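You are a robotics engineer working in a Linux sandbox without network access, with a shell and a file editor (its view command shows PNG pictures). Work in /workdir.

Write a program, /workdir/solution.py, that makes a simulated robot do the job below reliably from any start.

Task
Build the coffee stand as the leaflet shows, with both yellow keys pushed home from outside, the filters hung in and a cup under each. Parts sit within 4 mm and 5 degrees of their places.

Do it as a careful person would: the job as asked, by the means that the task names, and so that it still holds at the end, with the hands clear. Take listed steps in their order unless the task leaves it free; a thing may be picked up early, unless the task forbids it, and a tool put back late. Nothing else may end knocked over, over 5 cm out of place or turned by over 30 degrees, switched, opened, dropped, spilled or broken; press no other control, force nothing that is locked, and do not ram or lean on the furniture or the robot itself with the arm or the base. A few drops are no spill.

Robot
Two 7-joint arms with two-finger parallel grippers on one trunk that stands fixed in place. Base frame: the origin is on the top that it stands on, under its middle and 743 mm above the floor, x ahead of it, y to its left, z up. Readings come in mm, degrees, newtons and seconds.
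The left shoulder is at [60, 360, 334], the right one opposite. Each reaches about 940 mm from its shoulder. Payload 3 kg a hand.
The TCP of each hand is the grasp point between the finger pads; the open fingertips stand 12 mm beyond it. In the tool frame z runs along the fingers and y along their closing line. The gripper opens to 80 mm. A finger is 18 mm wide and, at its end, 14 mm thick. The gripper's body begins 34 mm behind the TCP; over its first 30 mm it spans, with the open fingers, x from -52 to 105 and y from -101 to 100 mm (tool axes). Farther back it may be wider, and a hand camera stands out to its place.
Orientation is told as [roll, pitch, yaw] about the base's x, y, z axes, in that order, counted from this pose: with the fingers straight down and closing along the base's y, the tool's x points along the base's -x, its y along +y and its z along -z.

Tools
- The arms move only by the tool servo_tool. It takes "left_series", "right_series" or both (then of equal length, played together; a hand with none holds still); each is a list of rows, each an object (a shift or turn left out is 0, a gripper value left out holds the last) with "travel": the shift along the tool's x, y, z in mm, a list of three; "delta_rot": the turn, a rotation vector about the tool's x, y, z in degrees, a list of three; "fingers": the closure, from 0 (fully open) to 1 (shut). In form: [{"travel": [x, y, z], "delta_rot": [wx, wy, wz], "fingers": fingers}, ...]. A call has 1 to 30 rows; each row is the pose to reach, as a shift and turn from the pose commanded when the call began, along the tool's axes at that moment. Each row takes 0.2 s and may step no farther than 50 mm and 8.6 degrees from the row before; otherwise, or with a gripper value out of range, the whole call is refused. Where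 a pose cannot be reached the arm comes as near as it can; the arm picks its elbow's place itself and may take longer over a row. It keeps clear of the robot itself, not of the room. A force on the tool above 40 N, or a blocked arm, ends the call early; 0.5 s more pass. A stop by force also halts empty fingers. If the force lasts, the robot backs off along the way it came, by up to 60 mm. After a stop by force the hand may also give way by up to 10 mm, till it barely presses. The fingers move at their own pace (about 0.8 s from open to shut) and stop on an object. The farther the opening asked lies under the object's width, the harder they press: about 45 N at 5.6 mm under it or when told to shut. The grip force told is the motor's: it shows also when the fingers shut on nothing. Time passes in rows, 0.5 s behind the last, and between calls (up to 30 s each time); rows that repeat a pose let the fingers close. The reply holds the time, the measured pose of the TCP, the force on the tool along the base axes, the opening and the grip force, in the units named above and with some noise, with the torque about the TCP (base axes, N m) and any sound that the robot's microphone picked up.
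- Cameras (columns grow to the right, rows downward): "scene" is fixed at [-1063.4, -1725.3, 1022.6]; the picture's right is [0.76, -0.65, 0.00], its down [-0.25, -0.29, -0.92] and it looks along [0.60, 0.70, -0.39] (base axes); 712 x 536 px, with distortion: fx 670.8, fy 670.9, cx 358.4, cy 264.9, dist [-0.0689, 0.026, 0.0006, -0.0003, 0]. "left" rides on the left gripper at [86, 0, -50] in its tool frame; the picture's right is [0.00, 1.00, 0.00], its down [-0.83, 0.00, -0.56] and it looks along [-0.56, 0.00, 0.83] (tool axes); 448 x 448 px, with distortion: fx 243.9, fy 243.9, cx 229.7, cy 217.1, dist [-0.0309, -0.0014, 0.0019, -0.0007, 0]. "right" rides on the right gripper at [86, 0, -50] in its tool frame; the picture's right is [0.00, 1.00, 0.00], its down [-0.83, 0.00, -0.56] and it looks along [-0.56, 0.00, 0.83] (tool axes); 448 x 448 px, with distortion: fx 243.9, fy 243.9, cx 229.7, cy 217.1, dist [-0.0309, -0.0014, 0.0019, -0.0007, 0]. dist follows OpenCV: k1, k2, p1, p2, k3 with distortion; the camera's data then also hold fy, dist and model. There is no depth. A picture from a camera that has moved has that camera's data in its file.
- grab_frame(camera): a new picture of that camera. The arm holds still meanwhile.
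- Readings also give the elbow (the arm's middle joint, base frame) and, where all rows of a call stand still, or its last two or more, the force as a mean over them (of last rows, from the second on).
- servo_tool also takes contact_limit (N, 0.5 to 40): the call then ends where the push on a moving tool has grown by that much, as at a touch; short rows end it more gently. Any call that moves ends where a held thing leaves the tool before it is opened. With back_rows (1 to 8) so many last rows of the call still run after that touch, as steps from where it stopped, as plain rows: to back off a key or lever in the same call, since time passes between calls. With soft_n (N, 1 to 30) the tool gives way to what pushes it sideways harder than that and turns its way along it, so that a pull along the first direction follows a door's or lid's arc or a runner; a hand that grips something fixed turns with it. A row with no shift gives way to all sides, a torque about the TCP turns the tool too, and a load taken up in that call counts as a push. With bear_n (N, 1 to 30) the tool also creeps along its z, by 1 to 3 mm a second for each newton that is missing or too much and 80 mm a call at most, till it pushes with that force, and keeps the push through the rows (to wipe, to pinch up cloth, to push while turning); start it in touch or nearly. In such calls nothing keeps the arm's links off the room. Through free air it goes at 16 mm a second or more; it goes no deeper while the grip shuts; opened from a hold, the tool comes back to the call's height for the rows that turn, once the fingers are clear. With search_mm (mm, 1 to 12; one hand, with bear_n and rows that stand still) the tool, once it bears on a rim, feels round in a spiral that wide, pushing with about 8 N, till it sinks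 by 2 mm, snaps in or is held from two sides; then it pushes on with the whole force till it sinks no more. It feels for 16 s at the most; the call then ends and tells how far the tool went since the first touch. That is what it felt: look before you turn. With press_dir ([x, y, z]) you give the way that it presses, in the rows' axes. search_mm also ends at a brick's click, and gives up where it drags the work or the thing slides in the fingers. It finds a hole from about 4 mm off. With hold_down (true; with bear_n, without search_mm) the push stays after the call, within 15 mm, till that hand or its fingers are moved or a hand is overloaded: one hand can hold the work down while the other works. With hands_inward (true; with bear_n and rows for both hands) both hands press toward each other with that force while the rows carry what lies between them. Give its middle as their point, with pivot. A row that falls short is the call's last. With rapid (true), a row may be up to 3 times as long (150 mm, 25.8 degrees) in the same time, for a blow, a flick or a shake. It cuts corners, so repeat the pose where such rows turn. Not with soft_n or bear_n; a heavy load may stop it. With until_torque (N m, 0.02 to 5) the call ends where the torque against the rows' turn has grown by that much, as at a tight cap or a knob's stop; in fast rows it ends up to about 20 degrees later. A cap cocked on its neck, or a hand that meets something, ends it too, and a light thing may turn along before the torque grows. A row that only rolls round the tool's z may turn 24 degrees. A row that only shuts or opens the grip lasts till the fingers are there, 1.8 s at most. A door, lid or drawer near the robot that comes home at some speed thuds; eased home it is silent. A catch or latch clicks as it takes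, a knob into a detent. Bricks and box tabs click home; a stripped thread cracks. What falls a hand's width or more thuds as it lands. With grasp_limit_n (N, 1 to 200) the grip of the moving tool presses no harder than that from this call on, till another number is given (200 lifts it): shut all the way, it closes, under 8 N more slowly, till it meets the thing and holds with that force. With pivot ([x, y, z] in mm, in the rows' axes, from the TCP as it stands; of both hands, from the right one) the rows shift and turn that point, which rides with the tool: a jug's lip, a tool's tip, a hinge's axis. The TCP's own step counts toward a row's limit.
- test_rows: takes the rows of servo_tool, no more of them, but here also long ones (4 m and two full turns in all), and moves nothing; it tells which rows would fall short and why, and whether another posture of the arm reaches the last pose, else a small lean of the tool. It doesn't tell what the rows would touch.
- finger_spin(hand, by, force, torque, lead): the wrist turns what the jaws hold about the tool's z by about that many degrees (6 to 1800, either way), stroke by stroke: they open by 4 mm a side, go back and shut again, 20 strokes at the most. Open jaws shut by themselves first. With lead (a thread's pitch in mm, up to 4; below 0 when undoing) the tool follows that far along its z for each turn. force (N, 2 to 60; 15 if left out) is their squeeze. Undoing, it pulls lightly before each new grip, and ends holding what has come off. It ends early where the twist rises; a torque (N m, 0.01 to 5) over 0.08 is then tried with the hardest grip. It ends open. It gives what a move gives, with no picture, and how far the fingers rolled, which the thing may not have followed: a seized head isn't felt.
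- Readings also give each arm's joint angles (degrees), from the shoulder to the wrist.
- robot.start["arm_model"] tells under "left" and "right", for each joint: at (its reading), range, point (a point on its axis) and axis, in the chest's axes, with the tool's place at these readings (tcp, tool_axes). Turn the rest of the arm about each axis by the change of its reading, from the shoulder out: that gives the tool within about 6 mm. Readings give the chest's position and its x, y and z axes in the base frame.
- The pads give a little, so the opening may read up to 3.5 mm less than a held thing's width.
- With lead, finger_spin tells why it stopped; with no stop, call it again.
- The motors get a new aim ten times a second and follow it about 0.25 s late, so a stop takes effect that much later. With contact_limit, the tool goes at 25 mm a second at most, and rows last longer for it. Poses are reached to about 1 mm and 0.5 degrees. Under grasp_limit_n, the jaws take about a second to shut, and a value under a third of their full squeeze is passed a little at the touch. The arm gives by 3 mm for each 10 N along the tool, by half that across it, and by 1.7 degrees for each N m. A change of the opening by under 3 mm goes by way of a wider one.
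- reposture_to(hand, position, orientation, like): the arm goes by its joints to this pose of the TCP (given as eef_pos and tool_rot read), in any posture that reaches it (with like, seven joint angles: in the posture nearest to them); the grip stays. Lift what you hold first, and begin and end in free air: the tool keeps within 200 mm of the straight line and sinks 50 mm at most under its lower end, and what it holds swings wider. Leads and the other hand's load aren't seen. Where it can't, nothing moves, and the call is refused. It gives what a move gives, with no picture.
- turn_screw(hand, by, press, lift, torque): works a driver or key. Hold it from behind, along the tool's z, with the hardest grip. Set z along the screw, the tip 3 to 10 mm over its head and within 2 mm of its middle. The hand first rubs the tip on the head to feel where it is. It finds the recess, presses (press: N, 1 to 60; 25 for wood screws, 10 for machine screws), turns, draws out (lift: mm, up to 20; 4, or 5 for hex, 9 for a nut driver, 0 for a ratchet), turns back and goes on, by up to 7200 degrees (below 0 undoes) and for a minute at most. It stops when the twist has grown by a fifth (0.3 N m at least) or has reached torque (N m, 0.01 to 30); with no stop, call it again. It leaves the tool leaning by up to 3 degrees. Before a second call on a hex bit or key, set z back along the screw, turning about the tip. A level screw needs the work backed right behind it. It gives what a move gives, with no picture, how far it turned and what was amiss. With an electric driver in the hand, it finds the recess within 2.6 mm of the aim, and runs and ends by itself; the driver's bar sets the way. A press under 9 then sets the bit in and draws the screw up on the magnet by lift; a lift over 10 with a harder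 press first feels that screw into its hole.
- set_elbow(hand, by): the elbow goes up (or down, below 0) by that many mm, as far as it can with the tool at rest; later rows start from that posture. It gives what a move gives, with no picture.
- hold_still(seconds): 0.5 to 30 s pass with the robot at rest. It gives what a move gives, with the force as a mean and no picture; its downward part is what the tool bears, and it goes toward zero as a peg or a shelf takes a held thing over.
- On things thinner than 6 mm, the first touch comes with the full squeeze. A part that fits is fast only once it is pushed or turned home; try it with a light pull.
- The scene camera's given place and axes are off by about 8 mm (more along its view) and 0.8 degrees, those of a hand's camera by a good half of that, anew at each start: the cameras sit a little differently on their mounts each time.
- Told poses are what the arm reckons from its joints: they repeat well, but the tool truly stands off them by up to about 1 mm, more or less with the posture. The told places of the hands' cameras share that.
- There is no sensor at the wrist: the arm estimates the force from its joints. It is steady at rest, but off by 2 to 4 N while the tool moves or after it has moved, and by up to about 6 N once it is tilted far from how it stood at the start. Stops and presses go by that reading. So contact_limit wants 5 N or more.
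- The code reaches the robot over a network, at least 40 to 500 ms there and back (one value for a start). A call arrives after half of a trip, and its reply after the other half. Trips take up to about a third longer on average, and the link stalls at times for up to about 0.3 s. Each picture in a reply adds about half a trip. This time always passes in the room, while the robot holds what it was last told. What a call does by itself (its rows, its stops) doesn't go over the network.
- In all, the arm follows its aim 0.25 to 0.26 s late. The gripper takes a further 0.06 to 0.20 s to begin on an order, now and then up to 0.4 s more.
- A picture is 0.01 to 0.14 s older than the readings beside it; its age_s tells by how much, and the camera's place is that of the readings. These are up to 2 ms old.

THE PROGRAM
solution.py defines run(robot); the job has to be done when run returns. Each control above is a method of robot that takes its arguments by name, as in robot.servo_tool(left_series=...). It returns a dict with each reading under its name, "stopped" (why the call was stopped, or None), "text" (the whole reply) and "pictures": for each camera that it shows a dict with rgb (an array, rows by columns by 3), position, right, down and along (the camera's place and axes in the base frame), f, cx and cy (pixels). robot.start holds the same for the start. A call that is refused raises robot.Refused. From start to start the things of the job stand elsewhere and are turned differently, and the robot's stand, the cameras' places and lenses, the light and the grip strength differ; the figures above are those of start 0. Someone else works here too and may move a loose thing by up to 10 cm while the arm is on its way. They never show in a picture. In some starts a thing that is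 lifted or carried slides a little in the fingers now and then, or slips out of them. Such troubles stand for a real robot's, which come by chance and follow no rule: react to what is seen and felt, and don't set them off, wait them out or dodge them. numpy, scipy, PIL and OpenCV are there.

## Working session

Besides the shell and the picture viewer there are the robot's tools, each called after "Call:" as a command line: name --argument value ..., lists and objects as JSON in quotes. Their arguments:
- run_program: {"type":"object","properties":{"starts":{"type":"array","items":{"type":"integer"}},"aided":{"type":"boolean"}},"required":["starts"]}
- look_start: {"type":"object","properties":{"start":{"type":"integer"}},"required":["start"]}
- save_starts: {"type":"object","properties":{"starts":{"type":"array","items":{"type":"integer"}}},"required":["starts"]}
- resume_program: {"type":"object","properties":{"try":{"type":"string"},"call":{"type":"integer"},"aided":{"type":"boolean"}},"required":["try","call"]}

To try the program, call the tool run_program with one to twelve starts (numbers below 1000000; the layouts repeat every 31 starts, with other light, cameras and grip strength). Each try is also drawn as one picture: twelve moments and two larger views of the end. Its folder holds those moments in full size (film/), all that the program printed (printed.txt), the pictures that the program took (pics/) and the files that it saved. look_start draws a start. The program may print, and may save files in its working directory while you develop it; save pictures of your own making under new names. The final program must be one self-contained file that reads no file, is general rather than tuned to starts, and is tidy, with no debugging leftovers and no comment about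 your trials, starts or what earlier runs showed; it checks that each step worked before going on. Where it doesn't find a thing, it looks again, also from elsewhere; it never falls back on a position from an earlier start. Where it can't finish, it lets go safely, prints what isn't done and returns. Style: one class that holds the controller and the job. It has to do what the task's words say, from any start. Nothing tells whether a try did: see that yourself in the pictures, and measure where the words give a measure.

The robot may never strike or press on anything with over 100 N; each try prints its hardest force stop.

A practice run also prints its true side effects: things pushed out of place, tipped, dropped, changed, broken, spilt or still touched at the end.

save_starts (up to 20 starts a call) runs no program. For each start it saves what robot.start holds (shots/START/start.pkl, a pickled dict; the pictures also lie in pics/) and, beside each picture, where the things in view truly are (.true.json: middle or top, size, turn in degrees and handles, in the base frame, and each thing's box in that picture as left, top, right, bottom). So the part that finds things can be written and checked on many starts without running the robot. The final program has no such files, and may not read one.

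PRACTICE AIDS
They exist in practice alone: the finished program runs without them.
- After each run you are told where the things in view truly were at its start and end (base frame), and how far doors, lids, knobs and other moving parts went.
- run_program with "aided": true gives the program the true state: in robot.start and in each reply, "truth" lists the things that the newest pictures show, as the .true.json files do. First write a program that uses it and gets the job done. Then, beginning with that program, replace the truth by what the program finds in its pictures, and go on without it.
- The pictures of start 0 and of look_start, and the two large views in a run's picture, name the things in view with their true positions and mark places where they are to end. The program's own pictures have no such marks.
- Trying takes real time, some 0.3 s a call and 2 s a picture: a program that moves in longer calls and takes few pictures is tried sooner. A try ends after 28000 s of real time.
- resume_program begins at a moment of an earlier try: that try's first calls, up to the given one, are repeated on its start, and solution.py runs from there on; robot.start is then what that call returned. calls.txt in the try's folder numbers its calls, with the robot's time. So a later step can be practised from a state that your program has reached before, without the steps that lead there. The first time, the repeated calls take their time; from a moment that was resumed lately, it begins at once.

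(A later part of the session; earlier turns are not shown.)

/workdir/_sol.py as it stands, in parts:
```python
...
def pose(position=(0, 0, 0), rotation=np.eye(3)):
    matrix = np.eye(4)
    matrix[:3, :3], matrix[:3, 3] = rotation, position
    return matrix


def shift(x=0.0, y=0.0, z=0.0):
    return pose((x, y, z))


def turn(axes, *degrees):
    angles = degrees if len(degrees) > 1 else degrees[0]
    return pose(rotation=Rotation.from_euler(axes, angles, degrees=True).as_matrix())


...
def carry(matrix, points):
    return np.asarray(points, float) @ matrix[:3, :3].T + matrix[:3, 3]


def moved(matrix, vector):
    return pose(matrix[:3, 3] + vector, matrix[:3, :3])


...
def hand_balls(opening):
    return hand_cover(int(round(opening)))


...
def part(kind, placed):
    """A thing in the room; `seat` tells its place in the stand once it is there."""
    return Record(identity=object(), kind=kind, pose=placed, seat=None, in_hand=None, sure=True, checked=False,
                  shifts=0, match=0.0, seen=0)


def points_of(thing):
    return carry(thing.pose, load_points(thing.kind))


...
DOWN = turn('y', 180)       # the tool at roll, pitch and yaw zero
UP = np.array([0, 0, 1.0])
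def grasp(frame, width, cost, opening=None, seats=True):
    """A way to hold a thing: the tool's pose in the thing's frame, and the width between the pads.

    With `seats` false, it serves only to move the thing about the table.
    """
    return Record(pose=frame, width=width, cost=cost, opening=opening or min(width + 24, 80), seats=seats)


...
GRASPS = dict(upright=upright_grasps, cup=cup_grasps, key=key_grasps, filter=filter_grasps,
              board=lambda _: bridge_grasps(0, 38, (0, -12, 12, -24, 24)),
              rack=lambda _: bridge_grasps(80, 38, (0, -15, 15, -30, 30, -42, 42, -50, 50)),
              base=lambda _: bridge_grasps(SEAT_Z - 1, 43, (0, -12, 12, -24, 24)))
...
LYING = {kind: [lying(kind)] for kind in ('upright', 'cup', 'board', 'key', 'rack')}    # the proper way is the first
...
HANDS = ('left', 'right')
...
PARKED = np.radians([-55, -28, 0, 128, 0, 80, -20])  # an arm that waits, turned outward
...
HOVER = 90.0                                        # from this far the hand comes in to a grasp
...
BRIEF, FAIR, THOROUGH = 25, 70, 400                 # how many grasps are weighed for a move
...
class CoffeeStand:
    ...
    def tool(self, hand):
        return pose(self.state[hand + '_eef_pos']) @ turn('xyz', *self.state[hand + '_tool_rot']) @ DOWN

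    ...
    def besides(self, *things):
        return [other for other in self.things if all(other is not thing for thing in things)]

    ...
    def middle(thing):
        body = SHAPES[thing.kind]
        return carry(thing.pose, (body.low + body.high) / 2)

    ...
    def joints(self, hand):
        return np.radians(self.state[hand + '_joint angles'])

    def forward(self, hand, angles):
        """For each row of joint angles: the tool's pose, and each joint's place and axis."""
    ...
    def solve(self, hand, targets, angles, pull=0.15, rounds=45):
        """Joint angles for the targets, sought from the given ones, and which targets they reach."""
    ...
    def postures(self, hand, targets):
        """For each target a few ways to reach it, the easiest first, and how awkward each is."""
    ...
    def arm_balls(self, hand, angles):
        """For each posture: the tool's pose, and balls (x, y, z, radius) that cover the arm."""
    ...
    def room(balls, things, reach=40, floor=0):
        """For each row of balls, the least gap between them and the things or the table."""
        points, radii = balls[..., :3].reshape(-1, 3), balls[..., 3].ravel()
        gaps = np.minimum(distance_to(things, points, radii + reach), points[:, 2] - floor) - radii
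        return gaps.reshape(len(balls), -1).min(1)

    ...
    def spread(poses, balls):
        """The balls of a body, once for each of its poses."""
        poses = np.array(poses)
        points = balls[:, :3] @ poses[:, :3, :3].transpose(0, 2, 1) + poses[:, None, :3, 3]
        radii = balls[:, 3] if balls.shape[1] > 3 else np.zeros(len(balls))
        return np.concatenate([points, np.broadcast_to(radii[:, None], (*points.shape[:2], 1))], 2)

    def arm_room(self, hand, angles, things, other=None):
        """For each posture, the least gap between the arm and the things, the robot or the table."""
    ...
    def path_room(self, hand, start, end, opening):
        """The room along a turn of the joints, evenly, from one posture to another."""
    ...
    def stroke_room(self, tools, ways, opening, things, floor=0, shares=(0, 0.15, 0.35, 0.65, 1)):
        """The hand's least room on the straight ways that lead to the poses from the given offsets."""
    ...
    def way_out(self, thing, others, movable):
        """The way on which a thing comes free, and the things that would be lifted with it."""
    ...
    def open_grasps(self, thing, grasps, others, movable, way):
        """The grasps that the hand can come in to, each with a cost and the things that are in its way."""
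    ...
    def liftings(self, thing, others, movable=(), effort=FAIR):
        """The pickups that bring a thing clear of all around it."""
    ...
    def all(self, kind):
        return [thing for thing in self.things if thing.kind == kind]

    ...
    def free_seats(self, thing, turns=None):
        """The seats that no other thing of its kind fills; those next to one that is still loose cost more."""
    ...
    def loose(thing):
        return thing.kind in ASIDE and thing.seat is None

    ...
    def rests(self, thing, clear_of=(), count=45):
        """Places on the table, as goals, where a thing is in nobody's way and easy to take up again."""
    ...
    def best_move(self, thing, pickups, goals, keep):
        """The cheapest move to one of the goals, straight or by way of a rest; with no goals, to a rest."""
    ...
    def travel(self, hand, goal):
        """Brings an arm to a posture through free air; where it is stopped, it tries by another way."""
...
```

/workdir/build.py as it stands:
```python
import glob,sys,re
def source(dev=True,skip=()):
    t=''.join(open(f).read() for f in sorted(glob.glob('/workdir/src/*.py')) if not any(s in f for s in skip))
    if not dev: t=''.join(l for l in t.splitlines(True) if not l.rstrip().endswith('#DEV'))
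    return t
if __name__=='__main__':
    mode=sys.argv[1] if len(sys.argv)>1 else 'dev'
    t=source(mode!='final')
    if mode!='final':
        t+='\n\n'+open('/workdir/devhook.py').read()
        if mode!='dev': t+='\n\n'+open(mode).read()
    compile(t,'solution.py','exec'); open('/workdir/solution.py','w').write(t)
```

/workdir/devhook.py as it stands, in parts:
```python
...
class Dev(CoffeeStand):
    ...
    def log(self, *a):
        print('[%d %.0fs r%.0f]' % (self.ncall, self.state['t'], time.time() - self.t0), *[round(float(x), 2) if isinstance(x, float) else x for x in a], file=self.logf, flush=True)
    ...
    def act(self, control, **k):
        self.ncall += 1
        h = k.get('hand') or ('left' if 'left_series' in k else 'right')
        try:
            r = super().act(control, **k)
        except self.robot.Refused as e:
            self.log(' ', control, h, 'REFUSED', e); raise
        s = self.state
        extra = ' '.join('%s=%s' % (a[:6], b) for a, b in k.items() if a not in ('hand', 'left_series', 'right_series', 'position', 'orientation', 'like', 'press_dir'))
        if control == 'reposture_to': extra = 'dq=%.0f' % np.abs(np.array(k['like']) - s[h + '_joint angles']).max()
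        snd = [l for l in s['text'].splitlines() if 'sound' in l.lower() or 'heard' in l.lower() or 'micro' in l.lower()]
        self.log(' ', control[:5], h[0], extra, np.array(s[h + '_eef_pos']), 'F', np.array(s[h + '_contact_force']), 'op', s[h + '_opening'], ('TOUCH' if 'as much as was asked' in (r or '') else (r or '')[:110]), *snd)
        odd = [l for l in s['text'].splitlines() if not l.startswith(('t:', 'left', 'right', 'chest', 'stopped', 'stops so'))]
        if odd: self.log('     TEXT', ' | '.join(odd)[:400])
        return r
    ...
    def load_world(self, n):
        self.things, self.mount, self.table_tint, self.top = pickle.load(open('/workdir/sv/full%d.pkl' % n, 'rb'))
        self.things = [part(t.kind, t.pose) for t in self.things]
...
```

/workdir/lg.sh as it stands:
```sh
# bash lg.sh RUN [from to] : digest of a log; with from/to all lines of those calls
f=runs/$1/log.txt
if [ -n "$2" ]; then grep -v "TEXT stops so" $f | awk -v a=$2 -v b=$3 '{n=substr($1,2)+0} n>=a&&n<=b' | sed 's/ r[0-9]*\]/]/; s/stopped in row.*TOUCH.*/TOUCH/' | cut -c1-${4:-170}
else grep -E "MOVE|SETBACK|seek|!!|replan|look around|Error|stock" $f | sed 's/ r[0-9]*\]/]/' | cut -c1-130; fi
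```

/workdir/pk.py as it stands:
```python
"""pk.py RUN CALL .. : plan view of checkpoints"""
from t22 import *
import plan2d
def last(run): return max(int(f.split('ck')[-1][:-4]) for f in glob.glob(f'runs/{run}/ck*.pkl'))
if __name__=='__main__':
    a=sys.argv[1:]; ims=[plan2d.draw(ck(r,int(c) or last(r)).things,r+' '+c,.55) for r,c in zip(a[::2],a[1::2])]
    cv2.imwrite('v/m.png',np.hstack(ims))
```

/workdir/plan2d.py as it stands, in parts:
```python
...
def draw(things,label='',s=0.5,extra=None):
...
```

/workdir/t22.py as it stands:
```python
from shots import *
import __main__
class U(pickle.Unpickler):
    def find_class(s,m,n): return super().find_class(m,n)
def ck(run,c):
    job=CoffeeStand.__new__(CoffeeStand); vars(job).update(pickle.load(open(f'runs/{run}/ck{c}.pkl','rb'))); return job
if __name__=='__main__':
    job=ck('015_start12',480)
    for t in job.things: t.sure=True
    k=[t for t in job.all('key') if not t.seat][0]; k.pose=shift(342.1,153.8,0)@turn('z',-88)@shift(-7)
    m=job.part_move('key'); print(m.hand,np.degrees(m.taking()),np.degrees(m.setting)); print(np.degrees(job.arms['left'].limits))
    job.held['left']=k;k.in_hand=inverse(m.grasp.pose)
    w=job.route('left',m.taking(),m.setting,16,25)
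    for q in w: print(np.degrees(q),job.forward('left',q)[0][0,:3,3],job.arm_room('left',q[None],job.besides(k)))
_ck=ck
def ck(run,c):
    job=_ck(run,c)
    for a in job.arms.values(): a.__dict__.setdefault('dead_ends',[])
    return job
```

View /workdir/v/m.png

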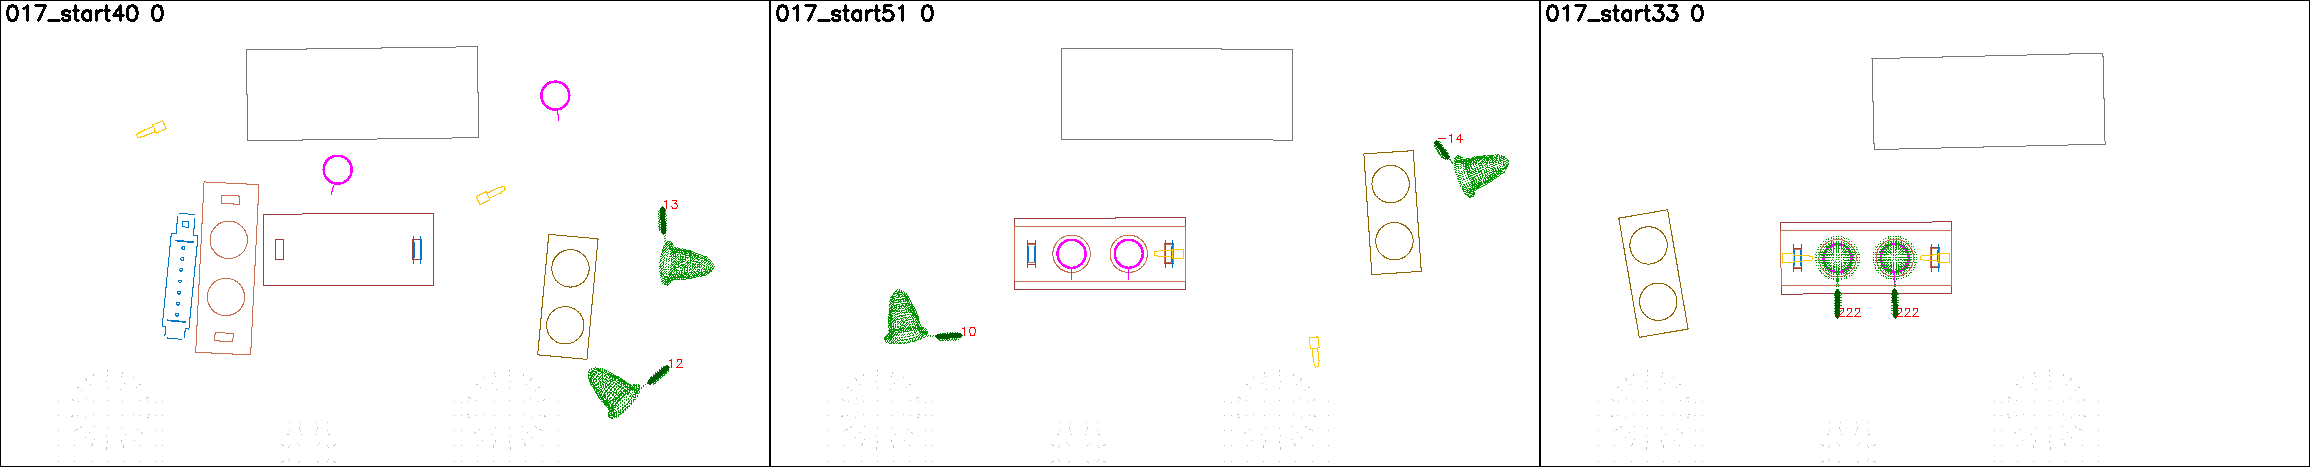

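```bash
cd /workdir && cat > /tmp/t.py <<'EOF'
import sys; sys.path.insert(0,'/workdir')
from pk import *
job=ck('017_start40',last('017_start40'))
for t in job.things: t.sure=True
u=[t for t in job.all('upright') if not t.seat][0]; b=job.all('board')[0]
others=job.besides(u); mov=[t for t in others if job.loose(t)]
P=job.liftings(u,others,mov,FAIR); print(len(P),[(p.hand[0],round(p.cost,1),[x.kind for x in p.blockers],p.taking() is not None) for p in P[:8]])
m=job.best_move(u,P,job.free_seats(u),()); print(m and (m.cost,[x.kind for x in m.blockers]))
others=job.besides(b); mov=[t for t in others if job.loose(t) and t is not u]
P=job.liftings(b,others,mov,FAIR); print(len(P),[(p.hand[0],round(p.cost,1),[x.kind for x in p.blockers],p.taking() is not None) for p in P[:8]])
G=GRASPS['board'](UP); way,_=job.way_out(b,others,mov)
print([(round(o.cost,1),[x.kind for x in o.blockers]) for o in job.open_grasps(b,G,others,mov,way)])
R=job.rests(b,[u]); print(len(R), [r.pose[:2,3].round() for r in R[:10]])
print(job.top.min(0),job.top.max(0),len(job.top))
import plan2d
cv2.imwrite('v/m.png',plan2d.draw(job.things,'',.7,np.c_[job.top,job.top[:,0]*0]))
EOF
python3 /tmp/t.py
```

```text
144 [('r', np.float64(4.3), ['board'], True), ('r', np.float64(4.5), ['board'], False), ('r', np.float64(4.5), ['board'], True), ('r', np.float64(4.7), ['board'], True), ('r', np.float64(4.7), ['board'], False), ('r', np.float64(4.7), ['board'], True), ('r', np.float64(4.8), ['board'], True), ('r', np.float64(4.9), ['board'], True)]
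(np.float64(7.730122271714991), ['board'])
0 []
[]
10 [array([154., -66.]), array([359., 439.]), array([ 531., -556.]), array([111., -50.]), array([154., -94.]), array([326., 410.]), array([ 469., -548.]), array([ 149., -151.]), array([ 166., -189.]), array([ 156., -164.])]
[ -90. -810.] [730. 530.] 2254
```

View /workdir/v/m.png

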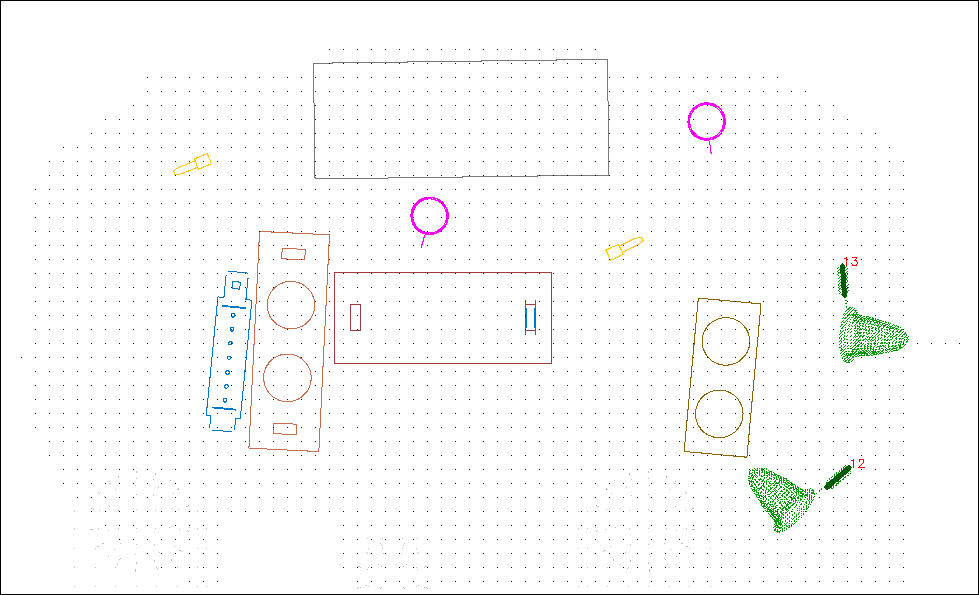

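```bash
cd /workdir && cat > /tmp/t.py <<'EOF'
import sys; sys.path.insert(0,'/workdir')
from pk import *
job=ck('017_start40',last('017_start40'))
b=job.all('board')[0]; print(b.pose)
G=GRASPS['board'](UP); tools=np.array([b.pose@g.pose for g in G])
print(job.stroke_room(tools,-HOVER*tools[:,:3,2],60,[b]))
for o in job.besides(b): print(o.kind, job.stroke_room(tools,-HOVER*tools[:,:3,2],60,[o],-99).round(1))
print(job.way_out(b,job.besides(b),[]))
EOF
python3 /tmp/t.py
```

```text
[[ -1.    -0.05   0.   312.88]
 [  0.05  -1.     0.   147.54]
 [  0.     0.     1.    -2.34]
 [  0.     0.     0.     1.  ]]
[-0.57 -0.57 -0.56 -0.56 -0.51 -0.51 -0.55 -0.55 -0.52 -0.52]
trunk [15. 15. 15. 15. 15. 15. 15. 15. 15. 15.]
beyond [15. 15. 15. 15. 15. 15. 15. 15. 15. 15.]
base [ 15.   15.   15.   15.   13.1   2.9  15.   15.    0.4 -17.4]
rack [15. 15. 15. 15. 15. 15. 15. 15. 15. 15.]
leaflet [15. 15. 15. 15. 15. 15. 15. 15. 15. 15.]
cup [15. 15. 15. 15. 15. 15. 15. 15. 15. 15.]
cup [15. 15. 15. 15. 15. 15. 15. 15. 15. 15.]
upright [15. 15. 15. 15. 15. 15. 15. 15. 15. 15.]
filter [15. 15. 15. 15. 15. 15. 15. 15. 15. 15.]
filter [15. 15. 15. 15. 15. 15. 15. 15. 15. 15.]
key [15. 15. 15. 15. 15. 15. 15. 15. 15. 15.]
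key [15. 15. 15. 15. 15. 15. 15. 15. 15. 15.]
upright [15.  15.  15.  15.  15.  15.  -2.2 15.  15.  15. ]
([array([ 0.,  0., 10.]), array([ 0.,  0., 90.])], [])
```

```bash
cd /workdir && bash lg.sh 017_start51 205 228 250 | grep -v "CHECK\|repos"; python3 - <<'EOF'
from pk import *
job=ck('017_start51',last('017_start51'))
for f in job.all('filter'): print(f.pose, f.match, f.seen, points_of(f)[:,2].min())
for w in LYING['filter']: print(w.after[2], points_of(part('filter',w.after))[:,2].min(), carry(w.after,(83,0,8))[2])
EOF
```

```text
[205 352s]   look r
[205 352s] confirm filter 0.77 262 [8.7 6.8]
[205 352s] set filter True [34.6 34. ]
[205 352s]     truth [([361.0, -581.0, 17.0], -24.0, 63), ([225.0, 292.0, 17.0], -87.0, 72)] [([339.0, -39.0, 15.0], -90.0)] mine [([227.8, 289.3, 16.6], -87), ([361.1, -582.6, 18.1], -25)]
[205 352s] MOVE filter right to None False [ 480.2 -725.5   66.8] cost 7.9 w 13.5
[209 360s]   look r
[210 362s]   servo r  [ 466.2 -638.2   89.9] F [-2.1  2.2 -2. ] op 29.9 
[211 362s]   look r
[212 364s]   servo r  [ 485.  -597.2   89.9] F [-2.1 -1.  -4. ] op 29.9 
[212 364s] confirm filter 0.78 552 [1.5 1.4]
[213 365s]   servo r  [ 460.1 -588.2   52.1] F [-1.7  0.3 -3.8] op 29.9 
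[214 368s]   servo r contac=7 [ 439.9 -576.9   19.2] F [ 0.5 -0.7 -3.4] op 29.9 
[215 369s]   servo r  [ 439.8 -576.9   19. ] F [-0.5 -0.6 -2.8] op 12.6 
[216 372s]   servo r contac=25 [ 461.5 -615.9   22.9] F [-2.8  0.4 -5.8] op 12.6 
[217 374s]   servo r  [ 462.3 -616.   127.4] F [-0.1 -0.3 -3.4] op 12.6 
[220 377s]   look r
[220 377s] confirm filter 0.61 453 [1.2 0.9]
[221 378s]   servo r  [ 554.9 -668.1  159. ] F [-2.7  1.2 -4.5] op 12.6 
[222 380s]   servo r  [ 555.1 -667.7   95.5] F [ 0.2 -0.9 -3.3] op 12.6 
[223 382s]   servo r contac=6 [ 554.7 -668.3   66. ] F [ 0.3  2.6 -2.2] op 12.6 
[223 382s] down short -3.89
[224 383s]   servo r  [ 554.7 -668.2   64.9] F [-0.4  1.7 -2.3] op 29.6 
[225 384s]   servo r  [ 566.  -670.6   87.3] F [-2.1  2.  -3.2] op 29.6 
[226 386s]   servo r  [ 594.1 -679.7  145.8] F [-0.7  0.7 -3.9] op 29.6 
[227 386s]   look r
[227 386s] confirm filter 0.77 242 [13.8 22.9]
[227 386s] set filter True [34.8 44.9]
[227 386s]     truth [([518.0, -722.0, 17.0], 27.0, 72), ([225.0, 292.0, 17.0], -87.0, 72)] [([339.0, -39.0, 15.0], -90.0)] mine [([227.8, 289.3, 16.6], -87), ([511.7, -721.5, 6.4], 36)]
[227 386s] MOVE rack right to None False [ 414.2 -570.9    0. ] cost 7.9 w 38
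[228 389s]   servo r  [ 594.1 -679.9  145.9] F [-0.4  0.7 -4.2] op 59.5 
[[  0.04   0.35  -0.94 193.3 ]
 [ -0.92  -0.35  -0.17 313.69]
 [ -0.38   0.87   0.31  40.07]
 [  0.     0.     0.     1.  ]] 0.7701336141097417 262.0 -1.3125952131252632
[[   0.59   -0.74   -0.33  480.61]
 [   0.44   -0.04    0.9  -704.26]
 [  -0.67   -0.68    0.3    39.13]
 [   0.      0.      0.      1.  ]] 0.7660349092594845 242.0 -31.534105332048938
[-0.34 -0.89  0.3  37.46] 0.0 11.468623450128238
[-0.34  0.89  0.3  37.46] 0.0 11.468623450128238
[-0.34 -0.89  0.3  37.46] 0.0 11.468623450128238
[-0.34  0.89  0.3  37.46] 0.0 11.468623450128238
[-0.34 -0.89  0.3  37.46] 0.0 11.468623450128238
[-0.34  0.89  0.3  37.46] 0.0 11.468623450128238
[-0.34 -0.89  0.3  37.46] 0.0 11.468623450128238
[-0.34  0.89  0.3  37.46] 0.0 11.468623450128238
```

```bash
cd /workdir && cat > /tmp/t.py <<'EOF'
import sys; sys.path.insert(0,'/workdir')
from pk import *
job=ck('017_start51',last('017_start51'))
k=[t for t in job.all('key') if not t.seat][0]; print(k.pose.round(2)); others=job.besides(k)
G=GRASPS['key'](UP); O=job.open_grasps(k,G,others,[],[10*UP,90*UP]); print(len(G),len(O))
print(np.degrees(job.arms['right'].limits))
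for h in HANDS:
  tools=[k.pose@o.grasp.pose for o in O]
  Q,C=job.postures(h,tools)
  for o,T,q,c in zip(O,tools,Q,C):
    for qq,cc in zip(q,c):
      if cc<np.inf:
        row=np.array([T@shift(z=-HOVER),T,moved(T,90*UP)]); f,r=job.solve(h,row,np.tile(qq,(3,1)),pull=0,rounds=12)
        print(h,o.grasp.width,T[:3,2].round(2),T[:3,0].round(1),round(cc,1),np.degrees(qq).round(),r,job.arm_room(h,f,others,PARKED).round(),job.arm_room(h,f,others,np.radians([-120,-28,0,128,0,80,-20])).round())
EOF
python3 /tmp/t.py
```

```text
[[  -0.99    0.12   -0.    167.71]
 [  -0.12   -0.99   -0.   -429.66]
 [  -0.     -0.      1.     -0.  ]
 [   0.      0.      0.      1.  ]]
36 10
[[-164.  -99. -164.    6. -164.  -33. -209.]
 [ 164.   99.  164.  169.  164.  179.  119.]]
```

```bash
cd /workdir && cat > /tmp/t.py <<'EOF'
import sys; sys.path.insert(0,'/workdir')
from pk import *
job=ck('017_start51',last('017_start51'))
k=[t for t in job.all('key') if not t.seat][0]; others=job.besides(k)
G=GRASPS['key'](UP); tools=np.array([k.pose@g.pose for g in G])
Q,C=job.postures('right',tools); Q2,C2=job.postures('left',tools)
for g,T,q,c,c2 in zip(G,tools,Q,C,C2):
    r0=job.stroke_room([T],-HOVER*T[:3,2],g.opening,[k])[0]; r1=job.stroke_room([T],-HOVER*T[:3,2],g.opening,others,-99)[0]; r2=job.stroke_room([T],90*UP,g.opening,others,-99)[0]
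    if r0>0 or c[0]<np.inf: print(g.width,T[:3,2].round(2),T[:3,0].round(1),'%.0f %.0f %.0f'%(r0,r1,r2),c[0].round(1),np.degrees(q[0]).round(),c2[0].round(1))
EOF
python3 /tmp/t.py
```

```text
16 [ 0.  0. -1.] [1.  0.1 0. ] 2 -18 -18 inf [160. -16. 160. 165. 160.   6. -12.] 3.0
16 [ 0.  0. -1.] [-1.  -0.1 -0. ] 2 -2 -2 inf [117. -95.  27. 165.  31. 140.  79.] 3.1
16 [-0.26 -0.03 -0.97] [ 1.   0.1 -0.3] 2 14 14 inf [160. -25. 160. 164. 160.  -8.   0.] inf
16 [-0.26 -0.03 -0.97] [-1.  -0.1  0.3] 2 -0 -0 inf [-23. -95.  -8. 165. -14.  95. -26.] inf
16 [ 0.26  0.03 -0.97] [1.  0.1 0.3] 2 -12 -12 inf [160. -95.  62. 165.  65. 114.  12.] 3.4
16 [ 0.26  0.03 -0.97] [-1.  -0.1 -0.3] 2 -15 -15 inf [ -71.   95. -160.  165. -160.  -29.  -78.] 3.4
16 [-0.5  -0.06 -0.87] [ 0.9  0.1 -0.5] 2 15 15 inf [ 14.   7. -31. 165. -30.  30. 115.] inf
16 [-0.5  -0.06 -0.87] [-0.9 -0.1  0.5] 2 13 13 inf [-19.  -0.  -6. 165. -33.  29.   1.] inf
16 [ 0.5   0.06 -0.87] [0.9 0.1 0.5] 2 -26 -26 inf [145. -85.  92. 165.  85.  84.  69.] inf
16 [ 0.5   0.06 -0.87] [-0.9 -0.1 -0.5] 2 -26 -26 inf [-38.  -7. -80. 165. -89. -18. -38.] inf
16 [-0.64 -0.07 -0.77] [-0.8 -0.1  0.6] 2 15 15 inf [-13.  11.  -5. 165. -26.  35.   2.] inf
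16 [ 0.64  0.07 -0.77] [0.8 0.1 0.6] 2 -37 -37 inf [ -52.   94.  -81.  165. -139.  -29.  114.] inf
16 [-0.74 -0.09 -0.67] [-0.7 -0.1  0.7] 2 13 15 inf [ -9.  17.  -6. 165. -21.  43.   0.] inf
16 [ 0.74  0.09 -0.67] [0.7 0.1 0.7] 2 -45 -45 inf [ -65.   95.  -76.  165. -138.  -29.  100.] inf
20 [ 0.  0. -1.] [-0.1  1.   0. ] 2 -12 -12 inf [-30. -95.   3. 165.   3.  91.  52.] 2.5
20 [ 0.  0. -1.] [ 0.1 -1.  -0. ] 2 -20 -20 inf [160. -16.  68. 165. 160.  -0. -40.] 2.7
20 [-0.04  0.34 -0.94] [-0.1  0.9  0.3] 1 2 2 inf [-51. -95.  -5. 165.   7.  97.  34.] inf
20 [-0.04  0.34 -0.94] [ 0.1 -0.9 -0.3] 1 2 2 inf [ 13. -85.  66. 165.  76.  51. 115.] inf
20 [ 0.04 -0.34 -0.94] [-0.1  0.9 -0.3] 1 -32 -32 inf [-37. -95. -58. 165. -75.  93.  74.] 0.4
20 [ 0.04 -0.34 -0.94] [ 0.1 -0.9  0.3] 1 -29 -29 inf [160. -73. 113. 165. 126.  97.  49.] 0.6
20 [-0.07  0.57 -0.82] [-0.1  0.8  0.6] 1 4 4 inf [-33.   4. -10. 165.  42.  34.  -3.] inf
20 [-0.07  0.57 -0.82] [ 0.1 -0.8 -0.6] 0 4 4 inf [ -3.   5. -35. 165.  39.  34. 115.] inf
20 [ 0.07 -0.57 -0.82] [-0.1  0.8 -0.6] 0 -47 -47 inf [160.   1. 160. 165. 160. 166. 115.] 0.5
20 [ 0.07 -0.57 -0.82] [ 0.1 -0.8  0.6] 1 -55 -55 inf [ -51.  -55. -134.  165. -160.   52.  -89.] 0.7
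20 [-0.08  0.7  -0.71] [-0.1  0.7  0.7] 1 6 7 inf [-38.  14. -10. 165.  40.  43.  -6.] inf
20 [ 0.08 -0.7  -0.71] [ 0.1 -0.7  0.7] 1 -63 -63 inf [  30.  -39. -133.  165. -160.   92.  -29.] 0.9
20 [-0.09  0.78 -0.62] [-0.1  0.6  0.8] 1 4 12 inf [-42.  19.  -9. 165.  36.  50.  -6.] inf
20 [ 0.09 -0.78 -0.62] [-0.1  0.6 -0.8] -32 -65 -65 3.2 [ 106.   67.  -47.  161. -130.  -22.  -89.] 1.5
20 [ 0.09 -0.78 -0.62] [ 0.1 -0.6  0.8] 1 -62 -62 3.9 [  65.   54.    7.  164.  114.  -28. -131.] 1.6
```

```bash
cd /workdir && cat > /tmp/t.py <<'EOF'
import sys; sys.path.insert(0,'/workdir')
from pk import *
job=ck('017_start51',last('017_start51'))
k=[t for t in job.all('key') if not t.seat][0]; others=job.besides(k)
G=[(grasp(shift(-12,0,z)@turn('z',off)@turn('y',tilt)@turn('z',yaw)@DOWN,16,1,40,False),z,off,tilt,yaw) for z in (18,22,25) for off in (0,-15,15,-30,30) for tilt in (-48,-54,-60) for yaw in (0,180)]
tools=np.array([k.pose@g[0].pose for g in G])
Q,C=job.postures('right',tools)
for (g,*a),T,q,c in zip(G,tools,Q,C):
    r0=job.stroke_room([T],-HOVER*T[:3,2],g.opening,[k])[0]; r1=job.stroke_room([T],-HOVER*T[:3,2],g.opening,others,-99)[0]; r2=job.stroke_room([T],90*UP,g.opening,others,-99)[0]
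    if r0>0 and c[0]<np.inf:
        row=np.array([T@shift(z=-HOVER),T,moved(T,10*UP),moved(T,90*UP)]); f,r=job.solve('right',row,np.tile(q[0],(4,1)),pull=0,rounds=12)
        print(a,T[:3,2].round(2),'%.0f %.0f %.0f'%(r0,r1,r2),c[0].round(1),np.degrees(q[0]).round(),r,job.arm_room('right',f,others,PARKED).round())
EOF
python3 /tmp/t.py; grep -h "REFUSED" runs/01[4-7]*/log.txt | cut -d']' -f2- | sort | uniq -c; grep -h "TEXT" runs/017*/log.txt | cut -d']' -f2- | cut -c1-120 | sed 's/[0-9.]\+/N/g' | sort | uniq -c | sort -rn | head
```

```text
[22, 0, -54, 180] [-0.8  -0.09 -0.59] 2 13 15 1.3 [-10.  20.  -3. 164. -20.  50.   1.] [ True  True  True False] [38. 20. 20. 38.]
[22, -15, -54, 180] [-0.8   0.12 -0.59] 2 -4 15 1.2 [-15.  20.  -4. 163. -10.  51.  -1.] [ True  True  True False] [38. 26. 29. 38.]
[22, -30, -54, 180] [-0.74  0.32 -0.59] 2 -17 -17 1.1 [-15.  21.  -9. 162.   2.  52.  -4.] [ True  True  True False] [38. 29. 31. 38.]
[25, 0, -54, 180] [-0.8  -0.09 -0.59] 5 13 15 1.4 [-11.  19.  -3. 164. -20.  51.   0.] [ True  True False False] [38. 20. 21. 38.]
[25, -15, -54, 180] [-0.8   0.12 -0.59] 5 -3 15 1.2 [-15.  19.  -4. 163. -10.  51.  -1.] [ True  True  True False] [38. 27. 29. 38.]
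[25, -30, -54, 180] [-0.74  0.32 -0.59] 5 -17 -17 1.1 [-18.  20.  -7. 162.   0.  52.  -3.] [ True  True  True False] [38. 30. 31. 38.]
     28    reposture_to left REFUSED it found no way there; nothing moved
     29    reposture_to right REFUSED it found no way there; nothing moved
     52       TEXT hardest press of base, trunk or arm so far: N N
      3       TEXT the right wrist leant on something, up to N N | hardest press of base, trunk or arm so far: N N
```

```bash
cd /workdir && grep -n -B4 -A3 "TEXT.*leant" runs/017*/log.txt | cut -c1-260 | sed 's/runs.017_//' | head -50; grep -h "hardest press" runs/017*/log.txt | sed 's/.*so far//' | sort | uniq -c; cat runs/017_start56/printed.txt
```

```text
start35/log.txt-877-[621 1064s r1902] CHECKPOINT 621
start35/log.txt-878-[621 1064s r1904] MOVE filter left to 1 True [323.9  37.1 214. ] cost 0.7 w 13.5
start35/log.txt-879-[622 1068s r1908]   repos r dq=1 [ 581.1 -195.7  368.6] F [-0.4 -2.  -0.5] op 29.5 
start35/log.txt-880-[623 1070s r1909]   repos r dq=37 [ 584.8 -223.5  374.3] F [-0.6 -0.2 -0.4] op 29.5 stopped (right hand): the arm was blocked; the commanded pose is now the measured one
start35/log.txt:881:[623 1070s r1909]      TEXT the right wrist leant on something, up to 46 N | hardest press of base, trunk or arm so far: 31 N
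start35/log.txt-882-[624 1070s r1911]   servo r contac=15 [ 583.9 -223.3  377.9] F [ 1.1 -1.2 -0.4] op 29.5 stopped in row 3 (right hand): the arm was blocked (hand on something outside); the commanded pose is now the 
start35/log.txt:883:[624 1070s r1911]      TEXT the right wrist leant on something, up to 36 N | hardest press of base, trunk or arm so far: 36 N
start35/log.txt-884-[624 1070s r1911] !! stopped right [ 21.2  18.    0.   86.6 -16.  106.8  31.3] [-55. -28.   0. 128.   0.  80. -20.]
start35/log.txt-885-[625 1072s r1913]   repos r dq=0 [ 461.5 -274.7  557. ] F [-0.2  1.4 -2.1] op 29.5 it leant on something
start35/log.txt:886:[625 1072s r1913]      TEXT the right wrist leant on something, up to 10 N | hardest press of base, trunk or arm so far: 36 N
start35/log.txt-887-[626 1075s r1915]   servo r contac=15 [ 464.  -257.6  593.5] F [ 1.2  0.1 -0.2] op 29.5 
start35/log.txt-888-[626 1075s r1915]      TEXT hardest press of base, trunk or arm so far: 36 N
start35/log.txt-889-[626 1075s r1915] !! stopped right [ 14.2 -15.2   9.3  96.7 -19.6 109.1  16.8] [-55. -28.   0. 128.   0.  80. -20.]
      1 : 31 N
     54 : 36 N
The coffee stand is built.
```

```bash
cd /workdir && bash lg.sh 017_start35 617 623 200 | grep -v "truth\|CHECK"; cat > /tmp/t.py <<'EOF'
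import sys; sys.path.insert(0,'/workdir')
from pk import *
job=ck('017_start35',621)
q=np.radians([21.2,18,0,86.6,-16,106.8,31.3]); T,b=job.arm_balls('right',q[None]); print(T[0].round(2)); print(b[0,-6:].round())
print(job.path_room('right',q,q,29.5)); print([(t.kind,job.middle(t).round()) for t in job.things if t.kind in('leaflet','beyond')])
for k in ('leaflet','beyond'): print(k,job.room(b[:,6:],job.all(k),200),job.room(job.spread(T,hand_balls(29.5)),job.all(k),200))
print(np.degrees(job.joints('right')),job.tool('right').round(2))
EOF
python3 /tmp/t.py; ls runs/017_start35/film
```

```text
[617 1060s]   servo r contac=6 [400.1  43.6 227.8] F [ 1.3  0.3 -1.2] op 12.5 TOUCH
[617 1060s] sink short [0 0] 1.88
[618 1062s]   servo r  [400.   43.6 227.9] F [ 1.8  1.2 -1. ] op 29.5 
[619 1063s]   servo r  [399.8  64.1 242.5] F [ 2.  -1.1 -1.5] op 29.5 
[620 1064s]   servo r  [401.  115.9 280.5] F [ 0.2 -0.7 -1.6] op 29.5 
[621 1064s]   look r
[621 1064s] stand [('ba', 0.0, 0), ('bo', 0.78, 108)] [ 0.4 -0.3] 0.1
[621 1064s] confirm filter 0.64 309 [1.4 0.5]
[621 1064s] sits filter True 1.5 0.5
[621 1064s] set filter True [0. 0.]
[621 1064s] MOVE filter left to 1 True [323.9  37.1 214. ] cost 0.7 w 13.5
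[622 1068s]   repos r dq=1 [ 581.1 -195.7  368.6] F [-0.4 -2.  -0.5] op 29.5 
[623 1070s]   repos r dq=37 [ 584.8 -223.5  374.3] F [-0.6 -0.2 -0.4] op 29.5 stopped (right hand): the arm was blocked; the commanded pose is now the measured one
[623 1070s]      TEXT the right wrist leant on something, up to 46 N | hardest press of base, trunk or arm so far: 31 N
[[  -0.92    0.08   -0.38  583.81]
 [   0.25    0.87   -0.43 -223.03]
 [   0.3    -0.49   -0.82  377.9 ]
 [   0.      0.      0.      1.  ]]
[[ 403. -150.  616.   42.]
 [ 455. -129.  601.   42.]
 [ 507. -109.  587.   42.]
 [ 598. -172.  597.   57.]
 [ 578. -128.  584.   57.]
 [ 558.  -87.  571.   57.]]
(array([35.88, 35.88]), array([[ 583.81, -223.03,  377.9 ],
       [ 583.81, -223.03,  377.9 ]]))
[('beyond', array([ 882., -150.,  700.])), ('leaflet', array([ 593., -200.,  131.]))]
leaflet [200.] [88.47]
beyond [109.71] [35.88]
[ 61.7  43.8   2.5  64.1 -25.2 120.8  61.3] [[ -1.    -0.    -0.01 401.  ]
 [  0.01   0.59  -0.8  115.9 ]
 [  0.01  -0.8   -0.59 280.5 ]
 [  0.     0.     0.     1.  ]]
00_0s.png
01_39s.png
02_87s.png
03_133s.png
04_187s.png
05_266s.png
06_414s.png
07_571s.png
08_742s.png
09_867s.png
10_1019s.png
11_1177s.png
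```

View /workdir/runs/017_start35/film.png

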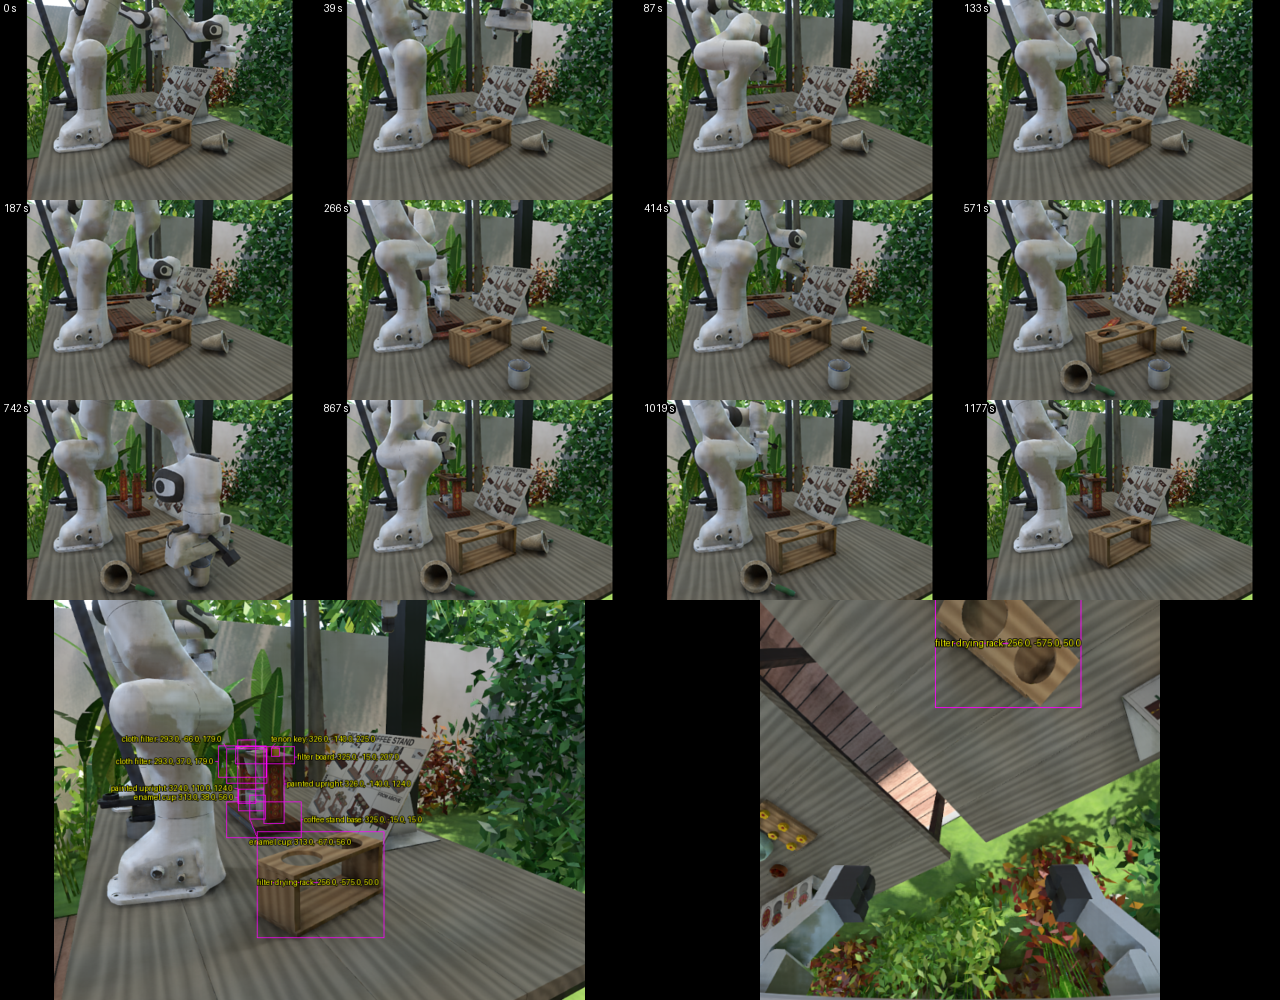

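```bash
cd /workdir && python3 - <<'EOF'
t=open('devhook.py').read()
t=t.replace("self.log(' ', control, h, 'REFUSED', e); raise","self.log(' ', control, h, 'REFUSED', e, np.degrees(self.joints(h)).round(), np.round(k.get('like', 0)), np.round(k.get('position', 0))); raise")
open('devhook.py','w').write(t)
EOF
cat > e20.py <<'EOF'
def main(job):
    job.load_world(21)
    def to(h,q,like=True):
        q=np.radians(q); T=job.forward(h,q)[0][0]; a=Rotation.from_matrix((T@DOWN)[:3,:3]).as_euler('xyz',degrees=True)
        try:
            job.act('reposture_to',hand=h,position=T[:3,3].tolist(),orientation=a.tolist(),like=np.degrees(q).tolist())
            print('ok  ',h[0],np.degrees(q).round(),np.degrees(job.joints(h)).round(),job.arm_room(h,job.joints(h)[None],[]).round()); return True
        except job.robot.Refused as e:
            print('NO  ',h[0],np.degrees(job.joints(h)).round(),'->',np.degrees(q).round(),T[:3,3].round(),job.arm_room(h,q[None],[]).round()); return False
    job.travel('left',PARKED); job.travel('right',PARKED)
    print('flip')
    A=np.array([-0.6,-24.1,6.5,120.4,-151.5,-26.5,-92.3]); B=np.array([37.4,-0.7,11.6,122.7,18.6,75.1,41.])
    try: job.travel('left',np.radians(A))
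    except Setback as e: print(e)
    print(np.degrees(job.joints('left')).round())
    for n in (1,2,3,6,12):
        ok=True
        for s in np.linspace(0,1,n+1)[1:]:
            if not to('left',A+s*(B-A)): ok=False; break
        try: job.travel('left',np.radians(A))
        except Setback as e: print(e)
        print('n',n,ok,np.degrees(job.joints('left')).round())
        if ok and n>2: break
    job.travel('left',PARKED)
    print('shoulder')
    G=np.array([66.6,24.8,12.9,120.2,-9.7,47.9,-1.5])
    for park in (-55,-90,-20):
        job.travel('left',np.radians([park,-28,0,128,0,80,-20]))
        job.travel('right',np.radians(G-[22,8,0,0,0,0,0]))
        for d in (12,9,6,4,2,0,-2):
            if not to('right',G-[d,0,0,0,0,0,0]): break
        job.travel('right',np.radians(G-[30,12,0,0,0,0,0]))
    job.travel('left',PARKED); job.travel('right',np.radians([10,-20,0,130,0,60,0]))
    print('fold')
    for q4 in (160,164,166,168,170,172):
        if not to('right',[10,-5,0,q4,0,20,0]): break
    job.travel('right',PARKED)
EOF
python3 build.py e20.py
```

```text
(no output)
```

Call:
run_program --starts '[21]' --aided true

```text
start 21: the program ran to its end; ended at 119 s after 65 calls; force stops 0; side effects: none; picture: runs/018_start21/film.png
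truly, at the start (base frame, mm): coffee stand base middle [274.0, -193.0, 15.0], turned -96.0 degrees; filter board middle [325.0, 61.0, 7.0], turned -2.0 degrees; painted upright middle [294.0, 204.0, 7.0], turned -2.0 degrees; tenon key middle [422.0, -156.0, 11.0], turned -30.0 degrees; enamel cup middle [450.0, -78.0, 29.0], turned 94.0 degrees; cloth filter middle [86.0, -635.0, 17.0], turned 151.0 degrees; painted upright middle [258.0, -406.0, 7.0], turned 1.0 degrees; tenon key middle [426.0, -406.0, 11.0], turned 82.0 degrees; enamel cup middle [454.0, -303.0, 29.0], turned 161.0 degrees; cloth filter middle [337.0, -687.0, 17.0], turned 52.0 degrees; leaflet middle [637.0, -178.0, 133.0], turned -93.0 degrees; filter drying rack middle [253.0, -578.0, 50.0], turned -101.0 degrees
truly, at the end (base frame, mm): coffee stand base middle [274.0, -193.0, 15.0], turned -96.0 degrees; filter board middle [325.0, 61.0, 7.0], turned -2.0 degrees; painted upright middle [294.0, 204.0, 7.0], turned -2.0 degrees; tenon key middle [422.0, -156.0, 11.0], turned -30.0 degrees; enamel cup middle [450.0, -78.0, 29.0], turned 94.0 degrees; cloth filter middle [86.0, -635.0, 17.0], turned 151.0 degrees; painted upright middle [258.0, -406.0, 7.0], turned 1.0 degrees; tenon key middle [426.0, -406.0, 11.0], turned 82.0 degrees; enamel cup middle [454.0, -303.0, 29.0], turned 161.0 degrees; cloth filter middle [337.0, -687.0, 17.0], turned 52.0 degrees; filter drying rack middle [253.0, -578.0, 50.0], turned -101.0 degrees
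 [  -1.  -24.    7.  121. -150.  -27.  -93.]
ok   l [ 12. -16.   8. 121. -95.   7. -48.] [  9. -16.  10. 121. -94.   6. -48.] [38.]
ok   l [ 25.  -8.  10. 122. -38.  41.  -3.] [ 20.  -9.  15. 122. -37.  41.  -4.] [38.]
ok   l [ 37.  -1.  12. 123.  19.  75.  41.] [ 28.  -1.  22. 123.  19.  75.  41.] [38.]
n 3 True [  -3.  -24.    8.  121. -148.  -27.  -96.]
shoulder
ok   r [ 55.  25.  13. 120. -10.  48.  -2.] [ 55.  25.  12. 120. -10.  48.  -2.] [38.]
ok   r [ 58.  25.  13. 120. -10.  48.  -2.] [ 57.  25.  14. 120. -10.  48.  -1.] [38.]
ok   r [ 61.  25.  13. 120. -10.  48.  -2.] [ 60.  25.  13. 120. -10.  48.  -2.] [36.]
ok   r [ 63.  25.  13. 120. -10.  48.  -2.] [ 62.  25.  14. 120. -10.  48.  -1.] [30.]
NO   r [ 62.  25.  14. 120. -10.  48.  -1.] -> [ 65.  25.  13. 120. -10.  48.  -2.] [182. 164. 103.] [20.]
ok   r [ 55.  25.  13. 120. -10.  48.  -2.] [ 55.  25.  13. 120. -10.  48.  -1.] [38.]
ok   r [ 58.  25.  13. 120. -10.  48.  -2.] [ 56.  25.  14. 120. -10.  48.  -1.] [38.]
ok   r [ 61.  25.  13. 120. -10.  48.  -2.] [ 60.  25.  13. 120. -10.  48.  -2.] [38.]
ok   r [ 63.  25.  13. 120. -10.  48.  -2.] [ 61.  25.  14. 120. -10.  48.  -1.] [38.]
ok   r [ 65.  25.  13. 120. -10.  48.  -2.] [ 63.  25.  15. 120. -11.  48.  -1.] [38.]
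ok   r [ 67.  25.  13. 120. -10.  48.  -2.] [ 66.  25.  14. 120. -10.  48.  -2.] [35.]
ok   r [ 69.  25.  13. 120. -10.  48.  -2.] [ 67.  25.  15. 120. -11.  48.  -1.] [31.]
ok   r [ 55.  25.  13. 120. -10.  48.  -2.] [ 55.  25.  13. 120. -10.  48.  -2.] [38.]
ok   r [ 58.  25.  13. 120. -10.  48.  -2.] [ 56.  25.  14. 120. -10.  48.  -1.] [35.]
ok   r [ 61.  25.  13. 120. -10.  48.  -2.] [ 60.  25.  13. 120. -10.  48.  -2.] [21.]
ok   r [ 63.  25.  13. 120. -10.  48.  -2.] [ 61.  25.  14. 120. -10.  48.  -1.] [16.]
ok   r [ 65.  25.  13. 120. -10.  48.  -2.] [ 62.  25.  15. 120. -11.  48.  -1.] [11.]
NO   r [ 62.  25.  15. 120. -11.  48.  -1.] -> [ 67.  25.  13. 120. -10.  48.  -2.] [163. 168. 103.] [8.]
fold
ok   r [ 10.  -5.   0. 160.   0.  20.   0.] [ 10.  -5.   0. 160.   0.  20.  -0.] [38.]
ok   r [ 10.  -5.   0. 164.   0.  20.   0.] [ 10.  -5.   0. 164.   0.  20.   0.] [38.]
ok   r [ 10.  -5.   0. 166.   0.  20.   0.] [ 10.  -5.   0. 166.   0.  20.   0.] [38.]
ok   r [ 10.  -5.   0. 168.   0.  20.   0.] [ 10.  -5.   0. 168.   1.  20.  -1.] [38.]
ok   r [ 10.  -5.   0. 170.   0.  20.   0.] [ 10.  -5.   0. 170.  -0.  20.   0.] [38.]
ok   r [ 10.  -5.   0. 172.   0.  20.   0.] [ 10.  -5.   0. 172.   1.  20.  -1.] [38.]
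```

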